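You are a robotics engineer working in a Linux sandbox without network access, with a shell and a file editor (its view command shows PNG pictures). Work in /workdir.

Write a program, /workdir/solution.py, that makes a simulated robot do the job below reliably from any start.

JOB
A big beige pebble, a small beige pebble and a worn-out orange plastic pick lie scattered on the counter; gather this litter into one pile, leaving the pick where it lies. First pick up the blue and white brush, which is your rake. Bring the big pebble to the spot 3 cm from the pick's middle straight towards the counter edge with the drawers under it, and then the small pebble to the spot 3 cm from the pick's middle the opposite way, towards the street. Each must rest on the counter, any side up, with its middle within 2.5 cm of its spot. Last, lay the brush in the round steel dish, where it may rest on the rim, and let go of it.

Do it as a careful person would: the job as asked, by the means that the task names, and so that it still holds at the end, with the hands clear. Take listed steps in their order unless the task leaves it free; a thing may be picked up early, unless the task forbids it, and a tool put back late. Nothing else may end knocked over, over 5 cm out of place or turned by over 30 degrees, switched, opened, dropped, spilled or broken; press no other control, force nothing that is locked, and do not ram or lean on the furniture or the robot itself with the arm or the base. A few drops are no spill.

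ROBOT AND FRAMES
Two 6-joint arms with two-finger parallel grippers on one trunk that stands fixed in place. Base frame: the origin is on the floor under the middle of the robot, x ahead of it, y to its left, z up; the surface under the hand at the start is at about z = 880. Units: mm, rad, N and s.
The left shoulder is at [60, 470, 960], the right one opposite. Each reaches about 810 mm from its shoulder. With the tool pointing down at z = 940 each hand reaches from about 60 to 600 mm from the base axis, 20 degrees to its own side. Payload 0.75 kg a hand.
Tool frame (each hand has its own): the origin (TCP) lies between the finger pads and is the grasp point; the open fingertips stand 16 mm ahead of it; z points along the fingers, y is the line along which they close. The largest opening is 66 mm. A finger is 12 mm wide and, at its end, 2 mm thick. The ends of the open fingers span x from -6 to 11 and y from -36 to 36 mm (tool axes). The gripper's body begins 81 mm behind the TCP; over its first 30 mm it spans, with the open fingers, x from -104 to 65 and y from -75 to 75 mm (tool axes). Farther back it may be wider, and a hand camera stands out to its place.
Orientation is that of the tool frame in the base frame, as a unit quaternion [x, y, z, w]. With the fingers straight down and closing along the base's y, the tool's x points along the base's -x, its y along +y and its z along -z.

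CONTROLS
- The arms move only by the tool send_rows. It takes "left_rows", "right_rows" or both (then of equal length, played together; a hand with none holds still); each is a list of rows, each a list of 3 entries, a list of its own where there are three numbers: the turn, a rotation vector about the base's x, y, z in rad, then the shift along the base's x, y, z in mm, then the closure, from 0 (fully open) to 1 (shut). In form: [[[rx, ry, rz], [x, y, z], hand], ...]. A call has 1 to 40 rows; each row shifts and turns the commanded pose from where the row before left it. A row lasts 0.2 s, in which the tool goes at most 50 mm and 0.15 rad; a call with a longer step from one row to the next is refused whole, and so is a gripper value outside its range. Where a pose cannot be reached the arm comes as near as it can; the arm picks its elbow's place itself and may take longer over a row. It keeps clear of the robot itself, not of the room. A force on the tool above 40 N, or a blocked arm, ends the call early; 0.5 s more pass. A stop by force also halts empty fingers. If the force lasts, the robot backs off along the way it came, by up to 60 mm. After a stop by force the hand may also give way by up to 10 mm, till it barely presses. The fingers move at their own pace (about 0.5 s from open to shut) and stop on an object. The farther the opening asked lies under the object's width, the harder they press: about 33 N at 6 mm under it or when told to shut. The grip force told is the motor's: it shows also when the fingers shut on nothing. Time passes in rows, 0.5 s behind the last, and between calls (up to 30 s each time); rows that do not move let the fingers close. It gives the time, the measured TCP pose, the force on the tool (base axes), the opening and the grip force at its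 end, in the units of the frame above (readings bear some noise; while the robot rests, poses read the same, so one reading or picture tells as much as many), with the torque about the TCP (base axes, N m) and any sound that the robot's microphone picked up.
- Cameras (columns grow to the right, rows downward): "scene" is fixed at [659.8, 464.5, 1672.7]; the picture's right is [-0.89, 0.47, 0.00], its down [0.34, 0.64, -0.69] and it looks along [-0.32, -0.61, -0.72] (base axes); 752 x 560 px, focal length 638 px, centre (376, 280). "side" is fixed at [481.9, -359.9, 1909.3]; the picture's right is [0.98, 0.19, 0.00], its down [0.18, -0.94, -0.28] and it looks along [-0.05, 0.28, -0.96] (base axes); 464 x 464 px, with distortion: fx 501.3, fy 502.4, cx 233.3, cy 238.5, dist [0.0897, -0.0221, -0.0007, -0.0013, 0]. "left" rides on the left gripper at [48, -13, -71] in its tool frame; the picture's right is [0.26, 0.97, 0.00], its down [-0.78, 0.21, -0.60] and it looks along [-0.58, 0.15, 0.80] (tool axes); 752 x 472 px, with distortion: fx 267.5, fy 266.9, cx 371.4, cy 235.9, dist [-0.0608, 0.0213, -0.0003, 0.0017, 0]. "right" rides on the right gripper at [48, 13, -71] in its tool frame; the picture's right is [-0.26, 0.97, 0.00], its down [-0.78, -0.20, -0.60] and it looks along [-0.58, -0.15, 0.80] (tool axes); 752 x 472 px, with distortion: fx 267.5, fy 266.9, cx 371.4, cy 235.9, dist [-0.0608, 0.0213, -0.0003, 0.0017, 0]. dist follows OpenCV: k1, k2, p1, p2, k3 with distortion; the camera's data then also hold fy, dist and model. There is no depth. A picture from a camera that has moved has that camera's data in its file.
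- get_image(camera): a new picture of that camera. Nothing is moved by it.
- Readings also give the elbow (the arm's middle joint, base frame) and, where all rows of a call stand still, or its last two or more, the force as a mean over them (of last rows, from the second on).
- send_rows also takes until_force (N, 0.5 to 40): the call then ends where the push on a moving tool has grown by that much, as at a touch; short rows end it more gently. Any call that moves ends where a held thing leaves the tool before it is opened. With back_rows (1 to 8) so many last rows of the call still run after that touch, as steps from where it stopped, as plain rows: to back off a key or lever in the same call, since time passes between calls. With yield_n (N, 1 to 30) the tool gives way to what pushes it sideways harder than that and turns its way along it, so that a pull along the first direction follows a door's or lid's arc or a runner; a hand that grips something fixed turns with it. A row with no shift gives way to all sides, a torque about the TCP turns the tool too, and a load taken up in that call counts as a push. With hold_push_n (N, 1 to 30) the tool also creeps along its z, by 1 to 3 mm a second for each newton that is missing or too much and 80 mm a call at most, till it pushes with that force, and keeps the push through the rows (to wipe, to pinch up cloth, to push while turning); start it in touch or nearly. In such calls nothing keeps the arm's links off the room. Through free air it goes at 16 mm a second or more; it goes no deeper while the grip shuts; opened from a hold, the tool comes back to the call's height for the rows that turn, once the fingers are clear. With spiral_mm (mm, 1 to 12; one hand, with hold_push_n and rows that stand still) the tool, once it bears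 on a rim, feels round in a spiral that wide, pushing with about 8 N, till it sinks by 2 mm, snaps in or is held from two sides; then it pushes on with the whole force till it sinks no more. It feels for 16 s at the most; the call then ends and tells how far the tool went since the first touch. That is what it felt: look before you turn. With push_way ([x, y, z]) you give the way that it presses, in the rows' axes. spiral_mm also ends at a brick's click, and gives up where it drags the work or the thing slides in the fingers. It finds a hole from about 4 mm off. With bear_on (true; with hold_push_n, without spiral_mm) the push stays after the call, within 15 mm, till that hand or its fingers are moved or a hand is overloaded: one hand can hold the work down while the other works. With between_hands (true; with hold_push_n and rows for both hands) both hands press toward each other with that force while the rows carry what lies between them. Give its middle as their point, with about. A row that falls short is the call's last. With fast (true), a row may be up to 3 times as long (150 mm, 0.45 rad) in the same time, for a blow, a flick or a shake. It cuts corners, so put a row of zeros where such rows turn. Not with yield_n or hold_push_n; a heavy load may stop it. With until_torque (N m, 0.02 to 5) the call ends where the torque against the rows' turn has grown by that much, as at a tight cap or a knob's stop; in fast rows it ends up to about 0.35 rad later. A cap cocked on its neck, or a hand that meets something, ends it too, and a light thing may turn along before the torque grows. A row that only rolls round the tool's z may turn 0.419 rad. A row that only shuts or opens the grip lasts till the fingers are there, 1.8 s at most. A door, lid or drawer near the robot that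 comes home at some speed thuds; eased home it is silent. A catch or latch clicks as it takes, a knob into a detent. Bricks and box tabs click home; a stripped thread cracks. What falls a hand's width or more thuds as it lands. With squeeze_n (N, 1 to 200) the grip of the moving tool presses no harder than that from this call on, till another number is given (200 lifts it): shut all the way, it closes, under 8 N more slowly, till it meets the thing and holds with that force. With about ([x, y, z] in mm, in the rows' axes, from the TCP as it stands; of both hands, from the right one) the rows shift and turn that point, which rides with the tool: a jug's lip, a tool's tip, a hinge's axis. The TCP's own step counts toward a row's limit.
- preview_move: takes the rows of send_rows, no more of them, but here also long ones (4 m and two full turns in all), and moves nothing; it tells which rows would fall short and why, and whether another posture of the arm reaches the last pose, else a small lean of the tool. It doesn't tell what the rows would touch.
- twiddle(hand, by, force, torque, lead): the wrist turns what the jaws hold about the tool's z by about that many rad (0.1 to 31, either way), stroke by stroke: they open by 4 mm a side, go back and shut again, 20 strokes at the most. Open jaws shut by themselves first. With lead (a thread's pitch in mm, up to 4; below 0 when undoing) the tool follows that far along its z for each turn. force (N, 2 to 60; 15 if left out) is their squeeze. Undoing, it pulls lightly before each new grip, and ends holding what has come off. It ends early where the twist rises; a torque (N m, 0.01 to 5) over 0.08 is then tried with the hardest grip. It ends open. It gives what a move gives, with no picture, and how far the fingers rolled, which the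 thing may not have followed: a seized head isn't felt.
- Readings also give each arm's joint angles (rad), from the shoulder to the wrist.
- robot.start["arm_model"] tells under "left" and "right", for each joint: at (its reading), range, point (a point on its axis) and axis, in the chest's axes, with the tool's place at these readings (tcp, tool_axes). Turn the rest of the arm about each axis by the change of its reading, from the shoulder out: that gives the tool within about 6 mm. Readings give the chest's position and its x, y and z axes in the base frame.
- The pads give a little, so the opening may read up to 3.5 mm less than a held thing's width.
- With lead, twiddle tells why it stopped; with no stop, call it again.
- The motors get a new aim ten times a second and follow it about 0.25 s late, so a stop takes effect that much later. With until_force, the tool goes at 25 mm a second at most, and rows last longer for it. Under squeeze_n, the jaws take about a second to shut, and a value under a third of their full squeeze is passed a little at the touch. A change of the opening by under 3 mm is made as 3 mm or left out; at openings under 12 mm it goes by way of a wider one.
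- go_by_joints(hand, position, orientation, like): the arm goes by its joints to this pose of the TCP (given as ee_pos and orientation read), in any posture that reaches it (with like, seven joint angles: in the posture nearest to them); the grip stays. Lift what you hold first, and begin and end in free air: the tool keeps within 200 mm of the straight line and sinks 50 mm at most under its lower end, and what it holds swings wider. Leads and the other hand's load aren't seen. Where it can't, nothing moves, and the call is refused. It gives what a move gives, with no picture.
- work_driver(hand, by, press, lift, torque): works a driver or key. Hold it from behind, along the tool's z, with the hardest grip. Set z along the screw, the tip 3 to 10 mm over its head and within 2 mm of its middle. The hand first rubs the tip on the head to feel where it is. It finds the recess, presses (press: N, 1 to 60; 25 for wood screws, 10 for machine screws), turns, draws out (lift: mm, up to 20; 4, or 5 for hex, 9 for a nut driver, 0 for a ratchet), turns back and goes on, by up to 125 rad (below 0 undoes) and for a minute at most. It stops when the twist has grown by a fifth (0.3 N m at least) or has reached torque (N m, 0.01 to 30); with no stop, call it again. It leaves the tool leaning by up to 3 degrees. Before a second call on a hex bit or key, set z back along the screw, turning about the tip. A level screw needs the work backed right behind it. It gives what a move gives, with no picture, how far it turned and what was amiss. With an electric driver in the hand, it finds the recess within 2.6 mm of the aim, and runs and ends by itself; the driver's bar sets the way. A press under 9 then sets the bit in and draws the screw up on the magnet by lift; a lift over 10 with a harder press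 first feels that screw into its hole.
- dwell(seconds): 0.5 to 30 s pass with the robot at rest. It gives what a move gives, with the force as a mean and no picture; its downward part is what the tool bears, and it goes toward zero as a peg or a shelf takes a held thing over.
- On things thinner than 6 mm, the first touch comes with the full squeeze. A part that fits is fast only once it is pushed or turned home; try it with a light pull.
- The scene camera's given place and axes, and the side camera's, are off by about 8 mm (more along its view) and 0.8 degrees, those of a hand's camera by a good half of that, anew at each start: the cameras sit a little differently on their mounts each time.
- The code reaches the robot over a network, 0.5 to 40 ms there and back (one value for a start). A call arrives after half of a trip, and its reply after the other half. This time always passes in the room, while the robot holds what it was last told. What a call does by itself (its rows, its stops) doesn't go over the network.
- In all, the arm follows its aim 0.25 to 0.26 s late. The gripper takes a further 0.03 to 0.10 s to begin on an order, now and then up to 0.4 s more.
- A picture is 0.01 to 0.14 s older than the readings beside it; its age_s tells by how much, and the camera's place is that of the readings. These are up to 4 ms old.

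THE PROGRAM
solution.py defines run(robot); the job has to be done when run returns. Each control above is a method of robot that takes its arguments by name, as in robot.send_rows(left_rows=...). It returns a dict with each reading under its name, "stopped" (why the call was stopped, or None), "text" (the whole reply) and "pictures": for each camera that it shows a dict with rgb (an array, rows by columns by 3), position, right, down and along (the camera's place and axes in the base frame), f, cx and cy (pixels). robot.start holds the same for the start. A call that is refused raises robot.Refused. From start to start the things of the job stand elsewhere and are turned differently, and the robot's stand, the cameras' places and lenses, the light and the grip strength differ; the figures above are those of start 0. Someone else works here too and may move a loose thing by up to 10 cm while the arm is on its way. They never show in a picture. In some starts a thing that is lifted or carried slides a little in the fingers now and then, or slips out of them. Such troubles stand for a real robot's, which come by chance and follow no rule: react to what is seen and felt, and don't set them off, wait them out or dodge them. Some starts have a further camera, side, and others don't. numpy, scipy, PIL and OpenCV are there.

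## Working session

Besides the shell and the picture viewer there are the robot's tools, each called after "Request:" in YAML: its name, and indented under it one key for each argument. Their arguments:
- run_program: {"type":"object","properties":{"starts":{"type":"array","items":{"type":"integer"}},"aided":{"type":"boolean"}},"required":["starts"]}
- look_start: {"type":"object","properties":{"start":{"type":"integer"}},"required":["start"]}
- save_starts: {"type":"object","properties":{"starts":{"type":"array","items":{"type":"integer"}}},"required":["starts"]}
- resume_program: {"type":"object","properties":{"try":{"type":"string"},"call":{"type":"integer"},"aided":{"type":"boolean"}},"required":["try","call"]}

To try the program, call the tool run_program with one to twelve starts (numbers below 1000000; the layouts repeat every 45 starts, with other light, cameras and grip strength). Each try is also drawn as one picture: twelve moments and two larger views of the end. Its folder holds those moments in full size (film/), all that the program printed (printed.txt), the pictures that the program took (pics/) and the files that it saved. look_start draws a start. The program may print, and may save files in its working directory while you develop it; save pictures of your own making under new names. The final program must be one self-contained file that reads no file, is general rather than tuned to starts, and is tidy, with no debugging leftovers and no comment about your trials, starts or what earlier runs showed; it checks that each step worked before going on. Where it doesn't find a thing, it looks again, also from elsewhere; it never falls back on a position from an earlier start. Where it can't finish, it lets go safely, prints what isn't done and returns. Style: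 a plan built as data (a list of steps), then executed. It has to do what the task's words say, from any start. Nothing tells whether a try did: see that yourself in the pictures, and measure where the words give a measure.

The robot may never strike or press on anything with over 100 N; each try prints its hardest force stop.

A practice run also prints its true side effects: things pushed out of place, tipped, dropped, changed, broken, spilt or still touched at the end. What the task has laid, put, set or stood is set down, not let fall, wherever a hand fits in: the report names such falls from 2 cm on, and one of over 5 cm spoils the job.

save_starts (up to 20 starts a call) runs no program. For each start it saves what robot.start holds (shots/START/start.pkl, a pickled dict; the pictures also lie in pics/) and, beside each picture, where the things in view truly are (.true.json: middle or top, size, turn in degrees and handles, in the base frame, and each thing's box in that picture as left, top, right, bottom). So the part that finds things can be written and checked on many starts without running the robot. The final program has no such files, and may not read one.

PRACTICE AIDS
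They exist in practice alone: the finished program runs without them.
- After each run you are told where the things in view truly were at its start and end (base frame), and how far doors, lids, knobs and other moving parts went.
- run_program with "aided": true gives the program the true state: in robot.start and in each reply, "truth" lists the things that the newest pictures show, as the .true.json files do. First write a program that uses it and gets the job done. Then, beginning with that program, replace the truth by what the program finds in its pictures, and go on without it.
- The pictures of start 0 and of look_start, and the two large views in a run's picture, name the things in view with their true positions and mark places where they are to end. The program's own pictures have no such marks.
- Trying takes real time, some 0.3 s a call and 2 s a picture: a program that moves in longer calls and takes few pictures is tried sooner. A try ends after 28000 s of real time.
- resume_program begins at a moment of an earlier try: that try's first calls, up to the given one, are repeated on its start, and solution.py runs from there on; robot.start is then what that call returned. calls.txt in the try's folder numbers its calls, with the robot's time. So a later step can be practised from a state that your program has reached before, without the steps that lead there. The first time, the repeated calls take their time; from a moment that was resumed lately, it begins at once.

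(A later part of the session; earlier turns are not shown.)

View /workdir/runs/030_start480/film.png

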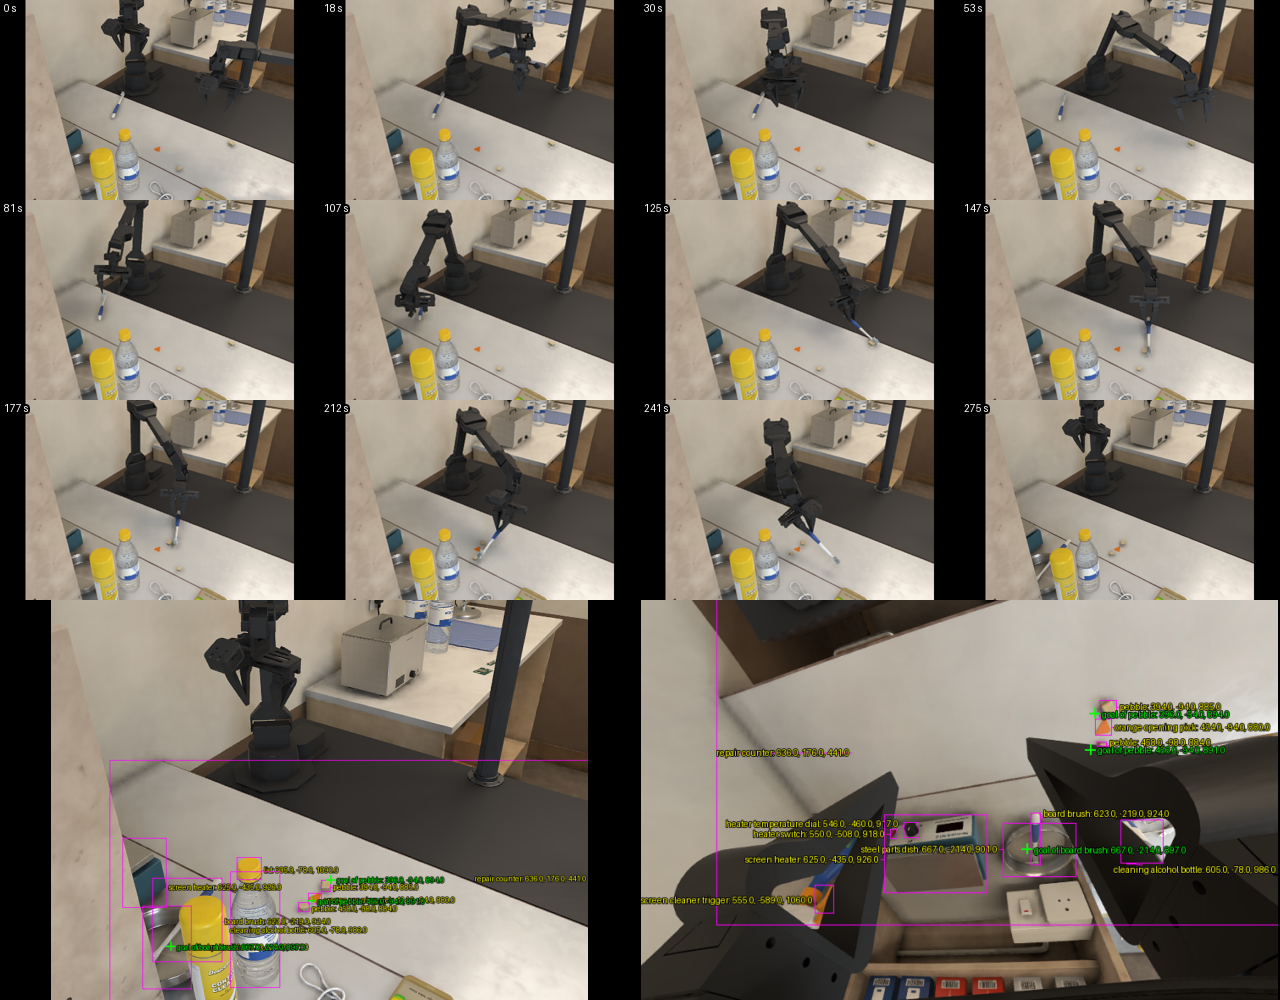

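Request:
run_program:
  starts: [486,487,488,489,490,491,492,493,494,495,496,497]

```text
start 486: the program ran to its end; ended at 243 s after 152 calls; force stops 0; side effects: none; picture: runs/031_start486/film.png
truly, at the start (base frame, mm): board brush middle [335.0, -159.0, 888.0], turned -77.0 degrees; pebble middle [403.0, 114.0, 885.0], turned -139.0 degrees; repair counter middle [636.0, 176.0, 441.0], turned -90.0 degrees; pebble middle [334.0, 76.0, 884.0], turned -15.0 degrees; steel parts dish middle [595.0, -209.0, 901.0], turned 173.0 degrees; heater temperature dial middle [546.0, -460.0, 917.0], turned to 0.0 degrees (shut -135.0, open 135.0); orange opening pick middle [429.0, -83.0, 880.0], turned -90.0 degrees; screen heater middle [625.0, -435.0, 926.0], turned -90.0 degrees; heater switch middle [550.0, -508.0, 918.0], turned to -9.0 degrees (shut -9.0, open 9.0); lid middle [605.0, -78.0, 1090.0], turned 180.0 degrees; cleaning alcohol bottle middle [605.0, -78.0, 986.0], turned -180.0 degrees; screen cleaner trigger middle [555.0, -589.0, 1060.0], turned to -0.0 degrees (shut 0.0, open 20.0); tool drawer middle [417.0, -13.0, 761.0], slid to 0.0 (shut 0.0, open 340.0); hutch socket switch middle [760.0, -257.0, 985.0], turned to -8.0 degrees (shut -8.0, open 8.0); yellowed printed case middle [574.0, 154.0, 885.0], turned -91.0 degrees; lid middle [700.0, -72.0, 1070.0], turned 180.0 degrees
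truly, at the end (base frame, mm): board brush middle [565.0, -202.0, 922.0], turned -14.0 degrees; pebble middle [398.0, -83.0, 885.0], turned -163.0 degrees; repair counter middle [636.0, 176.0, 441.0], turned -90.0 degrees; pebble middle [467.0, -84.0, 884.0], turned -22.0 degrees; steel parts dish middle [595.0, -209.0, 901.0], turned 173.0 degrees; heater temperature dial middle [546.0, -460.0, 917.0], turned to 0.0 degrees (shut -135.0, open 135.0); orange opening pick middle [429.0, -83.0, 880.0], turned -90.0 degrees; screen heater middle [625.0, -435.0, 926.0], turned -90.0 degrees; heater switch middle [550.0, -508.0, 918.0], turned to -9.0 degrees (shut -9.0, open 9.0); lid middle [605.0, -78.0, 1090.0], turned 180.0 degrees; cleaning alcohol bottle middle [605.0, -78.0, 986.0], turned -180.0 degrees; screen cleaner trigger middle [555.0, -589.0, 1060.0], turned to -0.0 degrees (shut 0.0, open 20.0); hutch socket switch middle [760.0, -257.0, 985.0], turned to -8.0 degrees (shut -8.0, open 8.0); lid middle [700.0, -72.0, 1070.0], turned 180.0 degrees; contact cleaner can middle [700.0, -72.0, 977.0], turned 180.0 degrees; screen cleaner middle [555.0, -620.0, 992.0], turned -90.0 degrees
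truly, parts that move: heater temperature dial turns from -135 (shut) to 135 (open) degrees: 0 at the start, 0 to 0 on the way, 0 at the end; heater switch turns from -9 (shut) to 9 (open) degrees: -9 at the start, -9 to -9 on the way, -9 at the end; screen cleaner trigger turns from 0 (shut) to 20 (open) degrees: -0 at the start, -0 to -0 on the way, -0 at the end; tool drawer slides from 0 (shut) to 340 (open) mm: 0 at the start, 0 to 0 on the way, 0 at the end; hutch socket switch turns from -8 (shut) to 8 (open) degrees: -8 at the start, -8 to -8 on the way, -8 at the end; battery drawer slides from 0 (shut) to 340 (open) mm: 0 at the start, 0 to 0 on the way, 0 at the end; ticket drawer slides from 0 (shut) to 340 (open) mm: 0 at the start, 0 to 0 on the way, 0 at the end
Both pebbles lie by the pick and the brush lies in the dish.

start 487: the program ran to its end; ended at 273 s after 158 calls; force stops 0; side effects: none; picture: runs/031_start487/film.png
truly, at the start (base frame, mm): board brush middle [463.0, -263.0, 888.0], turned 94.0 degrees; pebble middle [414.0, 176.0, 885.0], turned 144.0 degrees; repair counter middle [686.0, 176.0, 441.0], turned -90.0 degrees; pebble middle [463.0, 175.0, 884.0], turned 175.0 degrees; steel parts dish middle [607.0, -226.0, 901.0], turned -177.0 degrees; orange opening pick middle [436.0, -2.0, 880.0], turned -90.0 degrees; yellowed printed case middle [624.0, 154.0, 885.0], turned -91.0 degrees; tool drawer middle [467.0, -13.0, 761.0], slid to 0.0 (shut 0.0, open 340.0); lid middle [655.0, -78.0, 1090.0], turned 180.0 degrees; cleaning alcohol bottle middle [655.0, -78.0, 986.0], turned -180.0 degrees; white usb cable middle [673.0, 50.0, 885.0]; silver foil battery middle [675.0, 249.0, 885.0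], turned -109.0 degrees; usb cable plug middle [731.0, 64.0, 884.0], turned -128.0 degrees; heater temperature dial middle [596.0, -460.0, 917.0], turned to 0.0 degrees (shut -135.0, open 135.0); lid middle [750.0, -72.0, 1070.0], turned 180.0 degrees; contact cleaner can middle [750.0, -72.0, 977.0], turned 180.0 degrees
truly, at the end (base frame, mm): board brush middle [575.0, -222.0, 922.0], turned -6.0 degrees; pebble middle [408.0, -3.0, 885.0], turned 132.0 degrees; repair counter middle [686.0, 176.0, 441.0], turned -90.0 degrees; pebble middle [471.0, 1.0, 884.0], turned 164.0 degrees; steel parts dish middle [607.0, -226.0, 901.0], turned -177.0 degrees; orange opening pick middle [436.0, -2.0, 880.0], turned -90.0 degrees; lid middle [655.0, -78.0, 1090.0], turned 180.0 degrees; tool drawer middle [467.0, -13.0, 761.0], slid to 0.0 (shut 0.0, open 340.0); cleaning alcohol bottle middle [655.0, -78.0, 986.0], turned -180.0 degrees; heater temperature dial middle [596.0, -460.0, 917.0], turned to 0.0 degrees (shut -135.0, open 135.0); lid middle [750.0, -72.0, 1070.0], turned 180.0 degrees; white usb cable middle [673.0, 50.0, 885.0]; contact cleaner can middle [750.0, -72.0, 977.0], turned 180.0 degrees
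truly, parts that move: tool drawer slides from 0 (shut) to 340 (open) mm: 0 at the start, 0 to 0 on the way, 0 at the end; heater temperature dial turns from -135 (shut) to 135 (open) degrees: 0 at the start, 0 to 0 on the way, 0 at the end; heater switch turns from -9 (shut) to 9 (open) degrees: -9 at the start, -9 to -9 on the way, -9 at the end; screen cleaner trigger turns from 0 (shut) to 20 (open) degrees: -0 at the start, -0 to -0 on the way, -0 at the end; ticket drawer slides from 0 (shut) to 340 (open) mm: 0 at the start, 0 to 0 on the way, 0 at the end; hutch socket switch turns from -8 (shut) to 8 (open) degrees: -8 at the start, -8 to -8 on the way, -8 at the end; battery drawer slides from 0 (shut) to 340 (open) mm: 0 at the start, 0 to 0 on the way, 0 at the end
Both pebbles lie by the pick and the brush lies in the dish.

start 488: the program ran to its end; ended at 275 s after 160 calls; force stops 0; side effects: none; picture: runs/031_start488/film.png
truly, at the start (base frame, mm): board brush middle [373.0, -283.0, 888.0], turned -93.0 degrees; pebble middle [280.0, 79.0, 885.0], turned 14.0 degrees; repair counter middle [636.0, 126.0, 441.0], turned -90.0 degrees; pebble middle [458.0, -44.0, 884.0], turned -165.0 degrees; steel parts dish middle [609.0, -272.0, 901.0], turned -10.0 degrees; orange opening pick middle [299.0, -68.0, 880.0], turned -90.0 degrees; lid middle [605.0, -128.0, 1090.0], turned 180.0 degrees; tool drawer middle [417.0, -63.0, 761.0], slid to 0.0 (shut 0.0, open 340.0); yellowed printed case middle [574.0, 104.0, 885.0], turned -91.0 degrees; cleaning alcohol bottle middle [605.0, -128.0, 986.0], turned 180.0 degrees; white usb cable middle [623.0, 0.0, 885.0]; silver foil battery middle [625.0, 199.0, 885.0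], turned -109.0 degrees; lid middle [700.0, -122.0, 1070.0], turned 180.0 degrees; usb cable plug middle [681.0, 14.0, 884.0], turned -128.0 degrees; contact cleaner can middle [700.0, -122.0, 977.0], turned 180.0 degrees; heater temperature dial middle [546.0, -510.0, 917.0], turned to 0.0 degrees (shut -135.0, open 135.0)
truly, at the end (base frame, mm): board brush middle [573.0, -273.0, 923.0], turned -4.0 degrees; pebble middle [268.0, -67.0, 885.0], turned -6.0 degrees; repair counter middle [636.0, 126.0, 441.0], turned -90.0 degrees; pebble middle [335.0, -72.0, 884.0], turned -157.0 degrees; steel parts dish middle [609.0, -272.0, 901.0], turned -10.0 degrees; orange opening pick middle [299.0, -68.0, 880.0], turned -90.0 degrees; lid middle [605.0, -128.0, 1090.0], turned 180.0 degrees; cleaning alcohol bottle middle [605.0, -128.0, 986.0], turned 180.0 degrees; tool drawer middle [417.0, -63.0, 761.0], slid to 0.0 (shut 0.0, open 340.0); lid middle [700.0, -122.0, 1070.0], turned 180.0 degrees; contact cleaner can middle [700.0, -122.0, 977.0], turned 180.0 degrees; heater temperature dial middle [546.0, -510.0, 917.0], turned to 0.0 degrees (shut -135.0, open 135.0)
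truly, parts that move: tool drawer slides from 0 (shut) to 340 (open) mm: 0 at the start, 0 to 0 on the way, 0 at the end; heater temperature dial turns from -135 (shut) to 135 (open) degrees: 0 at the start, 0 to 0 on the way, 0 at the end; screen cleaner trigger turns from 0 (shut) to 20 (open) degrees: -0 at the start, -0 to -0 on the way, -0 at the end; ticket drawer slides from 0 (shut) to 340 (open) mm: 0 at the start, 0 to 0 on the way, 0 at the end; hutch socket switch turns from -8 (shut) to 8 (open) degrees: -8 at the start, -8 to -8 on the way, -8 at the end; heater switch turns from -9 (shut) to 9 (open) degrees: -9 at the start, -9 to -9 on the way, -9 at the end; battery drawer slides from 0 (shut) to 340 (open) mm: 0 at the start, 0 to 0 on the way, 0 at the end
Both pebbles lie by the pick and the brush lies in the dish.

start 489: the program ran to its end; ended at 331 s after 207 calls; force stops 0; side effects: none; picture: runs/031_start489/film.png
truly, at the start (base frame, mm): board brush middle [452.0, -369.0, 888.0], turned 53.0 degrees; pebble middle [416.0, 95.0, 885.0], turned -27.0 degrees; repair counter middle [686.0, 226.0, 441.0], turned -90.0 degrees; pebble middle [487.0, -6.0, 884.0], turned 6.0 degrees; steel parts dish middle [679.0, -176.0, 901.0], turned -165.0 degrees; orange opening pick middle [398.0, -164.0, 880.0], turned -90.0 degrees; heater temperature dial middle [596.0, -410.0, 917.0], turned to 0.0 degrees (shut -135.0, open 135.0); heater switch middle [600.0, -458.0, 918.0], turned to -9.0 degrees (shut -9.0, open 9.0); ticket drawer middle [466.0, -415.0, 752.0], slid to 0.0 (shut 0.0, open 340.0); lid middle [655.0, -28.0, 1090.0], turned 180.0 degrees; tool drawer middle [467.0, 37.0, 761.0], slid to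 0.0 (shut 0.0, open 340.0); cleaning alcohol bottle middle [655.0, -28.0, 986.0], turned -180.0 degrees; screen heater middle [675.0, -385.0, 926.0], turned -90.0 degrees; screen cleaner trigger middle [605.0, -539.0, 1060.0], turned to -0.0 degrees (shut 0.0, open 20.0); yellowed printed case middle [624.0, 204.0, 885.0], turned -91.0 degrees; screen cleaner middle [605.0, -570.0, 992.0], turned -90.0 degrees
truly, at the end (base frame, mm): board brush middle [645.0, -178.0, 922.0], turned 0.0 degrees; pebble middle [361.0, -160.0, 885.0], turned -76.0 degrees; repair counter middle [686.0, 226.0, 441.0], turned -90.0 degrees; pebble middle [434.0, -164.0, 884.0], turned -36.0 degrees; steel parts dish middle [679.0, -176.0, 901.0], turned -165.0 degrees; orange opening pick middle [398.0, -164.0, 880.0], turned -90.0 degrees; heater temperature dial middle [596.0, -410.0, 917.0], turned to 0.0 degrees (shut -135.0, open 135.0); heater switch middle [600.0, -458.0, 918.0], turned to -9.0 degrees (shut -9.0, open 9.0); ticket drawer middle [466.0, -415.0, 752.0], slid to 0.0 (shut 0.0, open 340.0); lid middle [655.0, -28.0, 1090.0], turned 180.0 degrees; cleaning alcohol bottle middle [655.0, -28.0, 986.0], turned -180.0 degrees; screen heater middle [675.0, -385.0, 926.0], turned -90.0 degrees; screen cleaner trigger middle [605.0, -539.0, 1060.0], turned to -0.0 degrees (shut 0.0, open 20.0); tool drawer middle [467.0, 37.0, 761.0], slid to 0.0 (shut 0.0, open 340.0); screen cleaner middle [605.0, -570.0, 992.0], turned -90.0 degrees
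truly, parts that move: heater temperature dial turns from -135 (shut) to 135 (open) degrees: 0 at the start, 0 to 0 on the way, 0 at the end; heater switch turns from -9 (shut) to 9 (open) degrees: -9 at the start, -9 to -9 on the way, -9 at the end; ticket drawer slides from 0 (shut) to 340 (open) mm: 0 at the start, 0 to 0 on the way, 0 at the end; tool drawer slides from 0 (shut) to 340 (open) mm: 0 at the start, 0 to 0 on the way, 0 at the end; screen cleaner trigger turns from 0 (shut) to 20 (open) degrees: -0 at the start, -0 to -0 on the way, -0 at the end; battery drawer slides from 0 (shut) to 340 (open) mm: 0 at the start, 0 to 0 on the way, 0 at the end; hutch socket switch turns from -8 (shut) to 8 (open) degrees: -8 at the start, -8 to -8 on the way, -8 at the end
Both pebbles lie by the pick and the brush lies in the dish.

start 490: the program ran to its end; ended at 240 s after 138 calls; force stops 0; side effects: none; picture: runs/031_start490/film.png
truly, at the start (base frame, mm): board brush middle [427.0, -253.0, 888.0], turned -64.0 degrees; pebble middle [346.0, 43.0, 885.0], turned -28.0 degrees; repair counter middle [636.0, 176.0, 441.0], turned -90.0 degrees; pebble middle [290.0, 89.0, 884.0], turned 176.0 degrees; steel parts dish middle [578.0, -227.0, 901.0], turned -78.0 degrees; orange opening pick middle [429.0, -32.0, 880.0], turned -90.0 degrees; lid middle [605.0, -78.0, 1090.0], turned 180.0 degrees; cleaning alcohol bottle middle [605.0, -78.0, 986.0], turned 180.0 degrees; heater temperature dial middle [546.0, -460.0, 917.0], turned to 0.0 degrees (shut -135.0, open 135.0); tool drawer middle [417.0, -13.0, 761.0], slid to 0.0 (shut 0.0, open 340.0); yellowed printed case middle [574.0, 154.0, 885.0], turned -91.0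 degrees; screen heater middle [625.0, -435.0, 926.0], turned -90.0 degrees; lid middle [700.0, -72.0, 1070.0], turned 180.0 degrees; heater switch middle [550.0, -508.0, 918.0], turned to -9.0 degrees (shut -9.0, open 9.0); contact cleaner can middle [700.0, -72.0, 977.0], turned 180.0 degrees; white usb cable middle [623.0, 50.0, 885.0]
truly, at the end (base frame, mm): board brush middle [552.0, -212.0, 922.0], turned -32.0 degrees; pebble middle [394.0, -36.0, 885.0], turned -68.0 degrees; repair counter middle [636.0, 176.0, 441.0], turned -90.0 degrees; pebble middle [466.0, -35.0, 884.0], turned 108.0 degrees; steel parts dish middle [578.0, -227.0, 901.0], turned -78.0 degrees; orange opening pick middle [429.0, -32.0, 880.0], turned -90.0 degrees; lid middle [605.0, -78.0, 1090.0], turned 180.0 degrees; cleaning alcohol bottle middle [605.0, -78.0, 986.0], turned 180.0 degrees; heater temperature dial middle [546.0, -460.0, 917.0], turned to 0.0 degrees (shut -135.0, open 135.0); tool drawer middle [417.0, -13.0, 761.0], slid to 0.0 (shut 0.0, open 340.0); lid middle [700.0, -72.0, 1070.0], turned 180.0 degrees; screen heater middle [625.0, -435.0, 926.0], turned -90.0 degrees; contact cleaner can middle [700.0, -72.0, 977.0], turned 180.0 degrees; heater switch middle [550.0, -508.0, 918.0], turned to -9.0 degrees (shut -9.0, open 9.0); ticket drawer middle [415.0, -465.0, 752.0], slid to 0.0 (shut 0.0, open 340.0); white usb cable middle [623.0, 50.0, 885.0]
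truly, parts that move: heater temperature dial turns from -135 (shut) to 135 (open) degrees: 0 at the start, 0 to 0 on the way, 0 at the end; tool drawer slides from 0 (shut) to 340 (open) mm: 0 at the start, 0 to 0 on the way, 0 at the end; heater switch turns from -9 (shut) to 9 (open) degrees: -9 at the start, -9 to -9 on the way, -9 at the end; hutch socket switch turns from -8 (shut) to 8 (open) degrees: -8 at the start, -8 to -8 on the way, -8 at the end; screen cleaner trigger turns from 0 (shut) to 20 (open) degrees: -0 at the start, -0 to -0 on the way, -0 at the end; battery drawer slides from 0 (shut) to 340 (open) mm: 0 at the start, 0 to 0 on the way, 0 at the end; ticket drawer slides from 0 (shut) to 340 (open) mm: 0 at the start, 0 to 0 on the way, 0 at the end
Both pebbles lie by the pick and the brush lies in the dish.

start 491: the program ran to its end; ended at 252 s after 145 calls; force stops 0; side effects: none; picture: runs/031_start491/film.png
truly, at the start (base frame, mm): board brush middle [453.0, -207.0, 888.0], turned -38.0 degrees; pebble middle [317.0, 73.0, 885.0], turned 0.0 degrees; repair counter middle [636.0, 126.0, 441.0], turned -90.0 degrees; pebble middle [447.0, 7.0, 884.0], turned 0.0 degrees; steel parts dish middle [630.0, -279.0, 901.0], turned -84.0 degrees; orange opening pick middle [332.0, -118.0, 880.0], turned -90.0 degrees; lid middle [605.0, -128.0, 1090.0], turned 180.0 degrees; cleaning alcohol bottle middle [605.0, -128.0, 986.0], turned 180.0 degrees; yellowed printed case middle [574.0, 104.0, 885.0], turned -91.0 degrees; tool drawer middle [417.0, -63.0, 761.0], slid to 0.0 (shut 0.0, open 340.0); white usb cable middle [623.0, 0.0, 885.0]; heater temperature dial middle [546.0, -510.0, 917.0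], turned to 0.0 degrees (shut -135.0, open 135.0); lid middle [700.0, -122.0, 1070.0], turned 180.0 degrees; contact cleaner can middle [700.0, -122.0, 977.0], turned 180.0 degrees; silver foil battery middle [625.0, 199.0, 885.0], turned -109.0 degrees; screen heater middle [625.0, -485.0, 926.0], turned -90.0 degrees
truly, at the end (base frame, mm): board brush middle [599.0, -279.0, 922.0], turned -4.0 degrees; pebble middle [302.0, -121.0, 885.0], turned -57.0 degrees; repair counter middle [636.0, 126.0, 441.0], turned -90.0 degrees; pebble middle [368.0, -122.0, 884.0], turned 22.0 degrees; steel parts dish middle [630.0, -279.0, 901.0], turned -84.0 degrees; orange opening pick middle [332.0, -118.0, 880.0], turned -90.0 degrees; lid middle [605.0, -128.0, 1090.0], turned 180.0 degrees; cleaning alcohol bottle middle [605.0, -128.0, 986.0], turned 180.0 degrees; heater temperature dial middle [546.0, -510.0, 917.0], turned to 0.0 degrees (shut -135.0, open 135.0); lid middle [700.0, -122.0, 1070.0], turned 180.0 degrees; tool drawer middle [417.0, -63.0, 761.0], slid to 0.0 (shut 0.0, open 340.0); contact cleaner can middle [700.0, -122.0, 977.0], turned 180.0 degrees; screen heater middle [625.0, -485.0, 926.0], turned -90.0 degrees; heater switch middle [550.0, -558.0, 918.0], turned to -9.0 degrees (shut -9.0, open 9.0); white usb cable middle [623.0, 0.0, 885.0]; hutch socket switch middle [760.0, -307.0, 985.0], turned to -8.0 degrees (shut -8.0, open 8.0)
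truly, parts that move: tool drawer slides from 0 (shut) to 340 (open) mm: 0 at the start, 0 to 0 on the way, 0 at the end; heater temperature dial turns from -135 (shut) to 135 (open) degrees: 0 at the start, 0 to 0 on the way, 0 at the end; heater switch turns from -9 (shut) to 9 (open) degrees: -9 at the start, -9 to -9 on the way, -9 at the end; hutch socket switch turns from -8 (shut) to 8 (open) degrees: -8 at the start, -8 to -8 on the way, -8 at the end; screen cleaner trigger turns from 0 (shut) to 20 (open) degrees: -0 at the start, -0 to -0 on the way, -0 at the end; battery drawer slides from 0 (shut) to 340 (open) mm: 0 at the start, 0 to 0 on the way, 0 at the end
Both pebbles lie by the pick and the brush lies in the dish.

start 492: the program ran to its end; ended at 399 s after 258 calls; force stops 0; side effects: none; picture: runs/031_start492/film.png
truly, at the start (base frame, mm): board brush middle [377.0, -400.0, 888.0], turned -177.0 degrees; pebble middle [278.0, 112.0, 885.0], turned -135.0 degrees; repair counter middle [636.0, 126.0, 441.0], turned -90.0 degrees; pebble middle [338.0, 89.0, 884.0], turned 11.0 degrees; steel parts dish middle [581.0, -266.0, 901.0], turned -164.0 degrees; orange opening pick middle [428.0, -223.0, 880.0], turned -90.0 degrees; tool drawer middle [417.0, -63.0, 761.0], slid to 0.0 (shut 0.0, open 340.0); yellowed printed case middle [574.0, 104.0, 885.0], turned -91.0 degrees; lid middle [605.0, -128.0, 1090.0], turned 180.0 degrees; cleaning alcohol bottle middle [605.0, -128.0, 986.0], turned 180.0 degrees; white usb cable middle [623.0, 0.0, 885.0]; heater temperature dial middle [546.0, -510.0, 917.0], turned to 0.0 degrees (shut -135.0, open 135.0); usb cable plug middle [681.0, 14.0, 884.0],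 turned -128.0 degrees; silver foil battery middle [625.0, 199.0, 885.0], turned -109.0 degrees; lid middle [700.0, -122.0, 1070.0], turned 180.0 degrees; contact cleaner can middle [700.0, -122.0, 977.0], turned 180.0 degrees
truly, at the end (base frame, mm): board brush middle [554.0, -249.0, 922.0], turned -32.0 degrees; pebble middle [396.0, -224.0, 885.0], turned -158.0 degrees; repair counter middle [636.0, 126.0, 441.0], turned -90.0 degrees; pebble middle [461.0, -221.0, 884.0], turned -34.0 degrees; steel parts dish middle [581.0, -266.0, 901.0], turned -164.0 degrees; orange opening pick middle [428.0, -223.0, 880.0], turned -90.0 degrees; lid middle [605.0, -128.0, 1090.0], turned 180.0 degrees; heater temperature dial middle [546.0, -510.0, 917.0], turned to 0.0 degrees (shut -135.0, open 135.0); cleaning alcohol bottle middle [605.0, -128.0, 986.0], turned 180.0 degrees; heater switch middle [550.0, -558.0, 918.0], turned to -9.0 degrees (shut -9.0, open 9.0); screen cleaner trigger middle [555.0, -639.0, 1060.0], turned to -0.0 degrees (shut 0.0, open 20.0); screen heater middle [625.0, -485.0, 926.0], turned -90.0 degrees
truly, parts that move: tool drawer slides from 0 (shut) to 340 (open) mm: 0 at the start, 0 to 0 on the way, 0 at the end; heater temperature dial turns from -135 (shut) to 135 (open) degrees: 0 at the start, 0 to 0 on the way, 0 at the end; heater switch turns from -9 (shut) to 9 (open) degrees: -9 at the start, -9 to -9 on the way, -9 at the end; screen cleaner trigger turns from 0 (shut) to 20 (open) degrees: -0 at the start, -0 to -0 on the way, -0 at the end; ticket drawer slides from 0 (shut) to 340 (open) mm: 0 at the start, 0 to 0 on the way, 0 at the end; hutch socket switch turns from -8 (shut) to 8 (open) degrees: -8 at the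 start, -8 to -8 on the way, -8 at the end; battery drawer slides from 0 (shut) to 340 (open) mm: 0 at the start, 0 to 0 on the way, 0 at the end
Trying again: the place for the brush has changed.
Both pebbles lie by the pick and the brush lies in the dish.

start 493: the program ran to its end; ended at 280 s after 164 calls; force stops 0; side effects: none; picture: runs/031_start493/film.png
truly, at the start (base frame, mm): board brush middle [349.0, -392.0, 888.0], turned -55.0 degrees; pebble middle [294.0, 104.0, 885.0], turned -120.0 degrees; repair counter middle [636.0, 176.0, 441.0], turned -90.0 degrees; pebble middle [416.0, 76.0, 884.0], turned 103.0 degrees; steel parts dish middle [633.0, -213.0, 901.0], turned 11.0 degrees; orange opening pick middle [289.0, -10.0, 880.0], turned -90.0 degrees; lid middle [605.0, -78.0, 1090.0], turned 180.0 degrees; cleaning alcohol bottle middle [605.0, -78.0, 986.0], turned -180.0 degrees; yellowed printed case middle [574.0, 154.0, 885.0], turned -91.0 degrees; tool drawer middle [417.0, -13.0, 761.0], slid to 0.0 (shut 0.0, open 340.0); heater temperature dial middle [546.0, -460.0, 917.0], turned to 0.0 degrees (shut -135.0, open 135.0); white usb cable middle [623.0, 50.0, 885.0]; lid middle [700.0, -72.0, 1070.0], turned 180.0 degrees; contact cleaner can middle [700.0, -72.0, 977.0], turned 180.0 degrees; screen heater middle [625.0, -435.0, 926.0], turned -90.0 degrees; heater switch middle [550.0, -508.0, 918.0], turned to -9.0 degrees (shut -9.0, open 9.0)
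truly, at the end (base frame, mm): board brush middle [593.0, -209.0, 923.0], turned -4.0 degrees; pebble middle [254.0, -7.0, 885.0], turned -170.0 degrees; repair counter middle [636.0, 176.0, 441.0], turned -90.0 degrees; pebble middle [327.0, -11.0, 884.0], turned 102.0 degrees; steel parts dish middle [633.0, -213.0, 901.0], turned 11.0 degrees; orange opening pick middle [289.0, -10.0, 880.0], turned -90.0 degrees; lid middle [605.0, -78.0, 1090.0], turned 180.0 degrees; cleaning alcohol bottle middle [605.0, -78.0, 986.0], turned -180.0 degrees; tool drawer middle [417.0, -13.0, 761.0], slid to 0.0 (shut 0.0, open 340.0); heater temperature dial middle [546.0, -460.0, 917.0], turned to 0.0 degrees (shut -135.0, open 135.0); lid middle [700.0, -72.0, 1070.0], turned 180.0 degrees; contact cleaner can middle [700.0, -72.0, 977.0], turned 180.0 degrees; white usb cable middle [623.0, 50.0, 885.0]; screen heater middle [625.0, -435.0, 926.0], turned -90.0 degrees; heater switch middle [550.0, -508.0, 918.0], turned to -9.0 degrees (shut -9.0, open 9.0); ticket drawer middle [416.0, -465.0, 752.0], slid to 0.0 (shut 0.0, open 340.0)
truly, parts that move: tool drawer slides from 0 (shut) to 340 (open) mm: 0 at the start, 0 to 0 on the way, 0 at the end; heater temperature dial turns from -135 (shut) to 135 (open) degrees: 0 at the start, 0 to 0 on the way, 0 at the end; heater switch turns from -9 (shut) to 9 (open) degrees: -9 at the start, -9 to -9 on the way, -9 at the end; ticket drawer slides from 0 (shut) to 340 (open) mm: 0 at the start, 0 to 0 on the way, 0 at the end; screen cleaner trigger turns from 0 (shut) to 20 (open) degrees: -0 at the start, -0 to -0 on the way, -0 at the end; hutch socket switch turns from -8 (shut) to 8 (open) degrees: -8 at the start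, -8 to -8 on the way, -8 at the end; battery drawer slides from 0 (shut) to 340 (open) mm: 0 at the start, 0 to 0 on the way, 0 at the end
Both pebbles lie by the pick and the brush lies in the dish.

start 494: the program ran to its end; ended at 358 s after 212 calls; force stops 0; side effects: none; picture: runs/031_start494/film.png
truly, at the start (base frame, mm): board brush middle [407.0, -369.0, 888.0], turned 165.0 degrees; pebble middle [320.0, 90.0, 885.0], turned 170.0 degrees; repair counter middle [636.0, 126.0, 441.0], turned -90.0 degrees; pebble middle [350.0, -75.0, 884.0], turned 7.0 degrees; steel parts dish middle [612.0, -266.0, 901.0], turned -99.0 degrees; orange opening pick middle [465.0, -229.0, 880.0], turned -90.0 degrees; heater temperature dial middle [546.0, -510.0, 917.0], turned to 0.0 degrees (shut -135.0, open 135.0); tool drawer middle [417.0, -63.0, 761.0], slid to 0.0 (shut 0.0, open 340.0); heater switch middle [550.0, -558.0, 918.0], turned to -9.0 degrees (shut -9.0, open 9.0); yellowed printed case middle [574.0, 104.0, 885.0], turned -91.0 degrees; screen cleaner trigger middle [555.0, -639.0, 1060.0], turned to -0.0 degrees (shut 0.0, open 20.0); screen heater middle [625.0, -485.0, 926.0], turned -90.0 degrees; lid middle [605.0, -128.0, 1090.0], turned 180.0 degrees; cleaning alcohol bottle middle [605.0, -128.0, 986.0], turned 180.0 degrees; white usb cable middle [623.0, 0.0, 885.0]; screen cleaner middle [555.0, -670.0, 992.0], turned -90.0 degrees
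truly, at the end (base frame, mm): board brush middle [579.0, -266.0, 922.0], turned -4.0 degrees; pebble middle [433.0, -229.0, 885.0], turned -72.0 degrees; repair counter middle [636.0, 126.0, 441.0], turned -90.0 degrees; pebble middle [505.0, -230.0, 884.0], turned -15.0 degrees; steel parts dish middle [612.0, -266.0, 901.0], turned -99.0 degrees; orange opening pick middle [465.0, -229.0, 880.0], turned -90.0 degrees; heater temperature dial middle [546.0, -510.0, 917.0], turned to 0.0 degrees (shut -135.0, open 135.0); heater switch middle [550.0, -558.0, 918.0], turned to -9.0 degrees (shut -9.0, open 9.0); screen cleaner trigger middle [555.0, -639.0, 1060.0], turned to -0.0 degrees (shut 0.0, open 20.0); screen heater middle [625.0, -485.0, 926.0], turned -90.0 degrees; lid middle [605.0, -128.0, 1090.0], turned 180.0 degrees; cleaning alcohol bottle middle [605.0, -128.0, 986.0], turned 180.0 degrees; screen cleaner middle [555.0, -670.0, 992.0], turned -90.0 degrees; hutch socket switch middle [760.0, -307.0, 985.0], turned to -8.0 degrees (shut -8.0, open 8.0); lid middle [700.0, -122.0, 1070.0], turned 180.0 degrees
truly, parts that move: heater temperature dial turns from -135 (shut) to 135 (open) degrees: 0 at the start, 0 to 0 on the way, 0 at the end; tool drawer slides from 0 (shut) to 340 (open) mm: 0 at the start, 0 to 0 on the way, 0 at the end; heater switch turns from -9 (shut) to 9 (open) degrees: -9 at the start, -9 to -9 on the way, -9 at the end; screen cleaner trigger turns from 0 (shut) to 20 (open) degrees: -0 at the start, -0 to -0 on the way, -0 at the end; hutch socket switch turns from -8 (shut) to 8 (open) degrees: -8 at the start, -8 to -8 on the way, -8 at the end; battery drawer slides from 0 (shut) to 340 (open) mm: 0 at the start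, 0 to 0 on the way, 0 at the end; ticket drawer slides from 0 (shut) to 340 (open) mm: 0 at the start, 0 to 0 on the way, 0 at the end
Both pebbles lie by the pick and the brush lies in the dish.

start 495: the program ran to its end; ended at 333 s after 206 calls; force stops 0; side effects: none; picture: runs/031_start495/film.png
truly, at the start (base frame, mm): board brush middle [512.0, -318.0, 888.0], turned -107.0 degrees; pebble middle [321.0, 92.0, 885.0], turned -28.0 degrees; repair counter middle [686.0, 226.0, 441.0], turned -90.0 degrees; pebble middle [554.0, 8.0, 884.0], turned -164.0 degrees; steel parts dish middle [701.0, -174.0, 901.0], turned 170.0 degrees; orange opening pick middle [411.0, -139.0, 880.0], turned -90.0 degrees; tool drawer middle [467.0, 37.0, 761.0], slid to 0.0 (shut 0.0, open 340.0); lid middle [655.0, -28.0, 1090.0], turned 180.0 degrees; cleaning alcohol bottle middle [655.0, -28.0, 986.0], turned -180.0 degrees; yellowed printed case middle [624.0, 204.0, 885.0], turned -91.0 degrees; white usb cable middle [673.0, 100.0, 885.0]; heater temperature dial middle [596.0, -410.0, 917.0], turned to 0.0 degrees (shut -135.0, open 135.0)
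truly, at the end (base frame, mm): board brush middle [653.0, -177.0, 925.0], turned -1.0 degrees; pebble middle [383.0, -138.0, 885.0], turned -33.0 degrees; repair counter middle [686.0, 226.0, 441.0], turned -90.0 degrees; pebble middle [443.0, -139.0, 884.0], turned -130.0 degrees; steel parts dish middle [701.0, -174.0, 901.0], turned 170.0 degrees; orange opening pick middle [411.0, -139.0, 880.0], turned -90.0 degrees; lid middle [655.0, -28.0, 1090.0], turned 180.0 degrees; cleaning alcohol bottle middle [655.0, -28.0, 986.0], turned -180.0 degrees; heater temperature dial middle [596.0, -410.0, 917.0], turned to 0.0 degrees (shut -135.0, open 135.0)
truly, parts that move: tool drawer slides from 0 (shut) to 340 (open) mm: 0 at the start, 0 to 0 on the way, 0 at the end; heater temperature dial turns from -135 (shut) to 135 (open) degrees: 0 at the start, 0 to 0 on the way, 0 at the end; screen cleaner trigger turns from 0 (shut) to 20 (open) degrees: -0 at the start, -0 to -0 on the way, -0 at the end; heater switch turns from -9 (shut) to 9 (open) degrees: -9 at the start, -9 to -9 on the way, -9 at the end; ticket drawer slides from 0 (shut) to 340 (open) mm: 0 at the start, 0 to 0 on the way, 0 at the end; battery drawer slides from 0 (shut) to 340 (open) mm: 0 at the start, 0 to 0 on the way, 0 at the end; hutch socket switch turns from -8 (shut) to 8 (open) degrees: -8 at the start, -8 to -8 on the way, -8 at the end
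Both pebbles lie by the pick and the brush lies in the dish.

start 496: the program ran to its end; ended at 281 s after 157 calls; force stops 0; side effects: none; picture: runs/031_start496/film.png
truly, at the start (base frame, mm): board brush middle [383.0, -311.0, 888.0], turned -62.0 degrees; pebble middle [263.0, 137.0, 885.0], turned -48.0 degrees; repair counter middle [636.0, 126.0, 441.0], turned -90.0 degrees; pebble middle [419.0, 61.0, 884.0], turned -178.0 degrees; steel parts dish middle [576.0, -262.0, 901.0], turned 98.0 degrees; orange opening pick middle [314.0, -63.0, 880.0], turned -90.0 degrees; lid middle [605.0, -128.0, 1090.0], turned 180.0 degrees; tool drawer middle [417.0, -63.0, 761.0], slid to 0.0 (shut 0.0, open 340.0); yellowed printed case middle [574.0, 104.0, 885.0], turned -91.0 degrees; cleaning alcohol bottle middle [605.0, -128.0, 986.0], turned 180.0 degrees; white usb cable middle [623.0, 0.0, 885.0]; silver foil battery middle [625.0, 199.0, 885.0], turned -109.0 degrees; lid middle [700.0, -122.0, 1070.0], turned 180.0 degrees; sim eject pin middle [630.0, 208.0, 884.0], turned 121.0 degrees; usb cable plug middle [681.0, 14.0, 884.0], turned -128.0 degrees; contact cleaner can middle [700.0, -122.0, 977.0], turned 180.0 degrees
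truly, at the end (base frame, mm): board brush middle [547.0, -243.0, 922.0], turned -27.0 degrees; pebble middle [285.0, -66.0, 885.0], turned -58.0 degrees; repair counter middle [636.0, 126.0, 441.0], turned -90.0 degrees; pebble middle [351.0, -66.0, 884.0], turned -165.0 degrees; steel parts dish middle [576.0, -262.0, 901.0], turned 98.0 degrees; orange opening pick middle [314.0, -63.0, 880.0], turned -90.0 degrees; lid middle [605.0, -128.0, 1090.0], turned 180.0 degrees; cleaning alcohol bottle middle [605.0, -128.0, 986.0], turned 180.0 degrees; tool drawer middle [417.0, -63.0, 761.0], slid to 0.0 (shut 0.0, open 340.0); lid middle [700.0, -122.0, 1070.0], turned 180.0 degrees; contact cleaner can middle [700.0, -122.0, 977.0], turned 180.0 degrees; heater temperature dial middle [546.0, -510.0, 917.0], turned to 0.0 degrees (shut -135.0, open 135.0); white usb cable middle [623.0, 0.0, 885.0]
truly, parts that move: tool drawer slides from 0 (shut) to 340 (open) mm: 0 at the start, 0 to 0 on the way, 0 at the end; heater temperature dial turns from -135 (shut) to 135 (open) degrees: 0 at the start, 0 to 0 on the way, 0 at the end; heater switch turns from -9 (shut) to 9 (open) degrees: -9 at the start, -9 to -9 on the way, -9 at the end; screen cleaner trigger turns from 0 (shut) to 20 (open) degrees: -0 at the start, -0 to -0 on the way, -0 at the end; ticket drawer slides from 0 (shut) to 340 (open) mm: 0 at the start, 0 to 0 on the way, 0 at the end; hutch socket switch turns from -8 (shut) to 8 (open) degrees: -8 at the start, -8 to -8 on the way, -8 at the end; battery drawer slides from 0 (shut) to 340 (open) mm: 0 at the start, 0 to 0 on the way, 0 at the end
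Both pebbles lie by the pick and the brush lies in the dish.

start 497: the program ran to its end; ended at 240 s after 137 calls; force stops 0; side effects: none; picture: runs/031_start497/film.png
truly, at the start (base frame, mm): board brush middle [331.0, -377.0, 888.0], turned -20.0 degrees; pebble middle [288.0, 26.0, 885.0], turned -143.0 degrees; repair counter middle [636.0, 176.0, 441.0], turned -90.0 degrees; pebble middle [362.0, 94.0, 884.0], turned -98.0 degrees; steel parts dish middle [645.0, -222.0, 901.0], turned 104.0 degrees; orange opening pick middle [366.0, -40.0, 880.0], turned -90.0 degrees; tool drawer middle [417.0, -13.0, 761.0], slid to 0.0 (shut 0.0, open 340.0); lid middle [605.0, -78.0, 1090.0], turned 180.0 degrees; cleaning alcohol bottle middle [605.0, -78.0, 986.0], turned 180.0 degrees; yellowed printed case middle [574.0, 154.0, 885.0], turned -91.0 degrees; white usb cable middle [623.0, 50.0, 885.0]; lid middle [700.0, -72.0, 1070.0], turned 180.0 degrees; heater temperature dial middle [546.0, -460.0, 917.0], turned to 0.0 degrees (shut -135.0, open 135.0); usb cable plug middle [681.0, 64.0, 884.0], turned -128.0 degrees; contact cleaner can middle [700.0, -72.0, 977.0], turned 180.0 degrees; silver foil battery middle [625.0, 249.0, 885.0], turned -109.0 degrees
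truly, at the end (base frame, mm): board brush middle [612.0, -222.0, 922.0], turned -2.0 degrees; pebble middle [336.0, -39.0, 885.0], turned -172.0 degrees; repair counter middle [636.0, 176.0, 441.0], turned -90.0 degrees; pebble middle [403.0, -37.0, 884.0], turned 179.0 degrees; steel parts dish middle [645.0, -222.0, 901.0], turned 104.0 degrees; orange opening pick middle [366.0, -40.0, 880.0], turned -90.0 degrees; lid middle [605.0, -78.0, 1090.0], turned 180.0 degrees; cleaning alcohol bottle middle [605.0, -78.0, 986.0], turned 180.0 degrees; heater temperature dial middle [546.0, -460.0, 917.0], turned to 0.0 degrees (shut -135.0, open 135.0); tool drawer middle [417.0, -13.0, 761.0], slid to 0.0 (shut 0.0, open 340.0)
truly, parts that move: tool drawer slides from 0 (shut) to 340 (open) mm: 0 at the start, 0 to 0 on the way, 0 at the end; heater temperature dial turns from -135 (shut) to 135 (open) degrees: 0 at the start, 0 to 0 on the way, 0 at the end; heater switch turns from -9 (shut) to 9 (open) degrees: -9 at the start, -9 to -9 on the way, -9 at the end; screen cleaner trigger turns from 0 (shut) to 20 (open) degrees: -0 at the start, -0 to -0 on the way, -0 at the end; ticket drawer slides from 0 (shut) to 340 (open) mm: 0 at the start, 0 to 0 on the way, 0 at the end; hutch socket switch turns from -8 (shut) to 8 (open) degrees: -8 at the start, -8 to -8 on the way, -8 at the end; battery drawer slides from 0 (shut) to 340 (open) mm: 0 at the start, 0 to 0 on the way, 0 at the end
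Both pebbles lie by the pick and the brush lies in the dish.
```

```bash
cd /workdir && cmp solution.py dev/final_v4.py && echo same && wc solution.py && python -c "import ast;ast.parse(open('solution.py').read());print('ok')" && grep -nE "open\(|\.save\(|imwrite|pickle|truth|start [0-9]|trial|np\.load" solution.py | head -20
```

```text
same
 1397  8312 67264 solution.py
ok
814:    def is_open(self, xy):
1063:        return [s for s in sightings if s.kind == kind and self.planner.is_open(s.xy)
```

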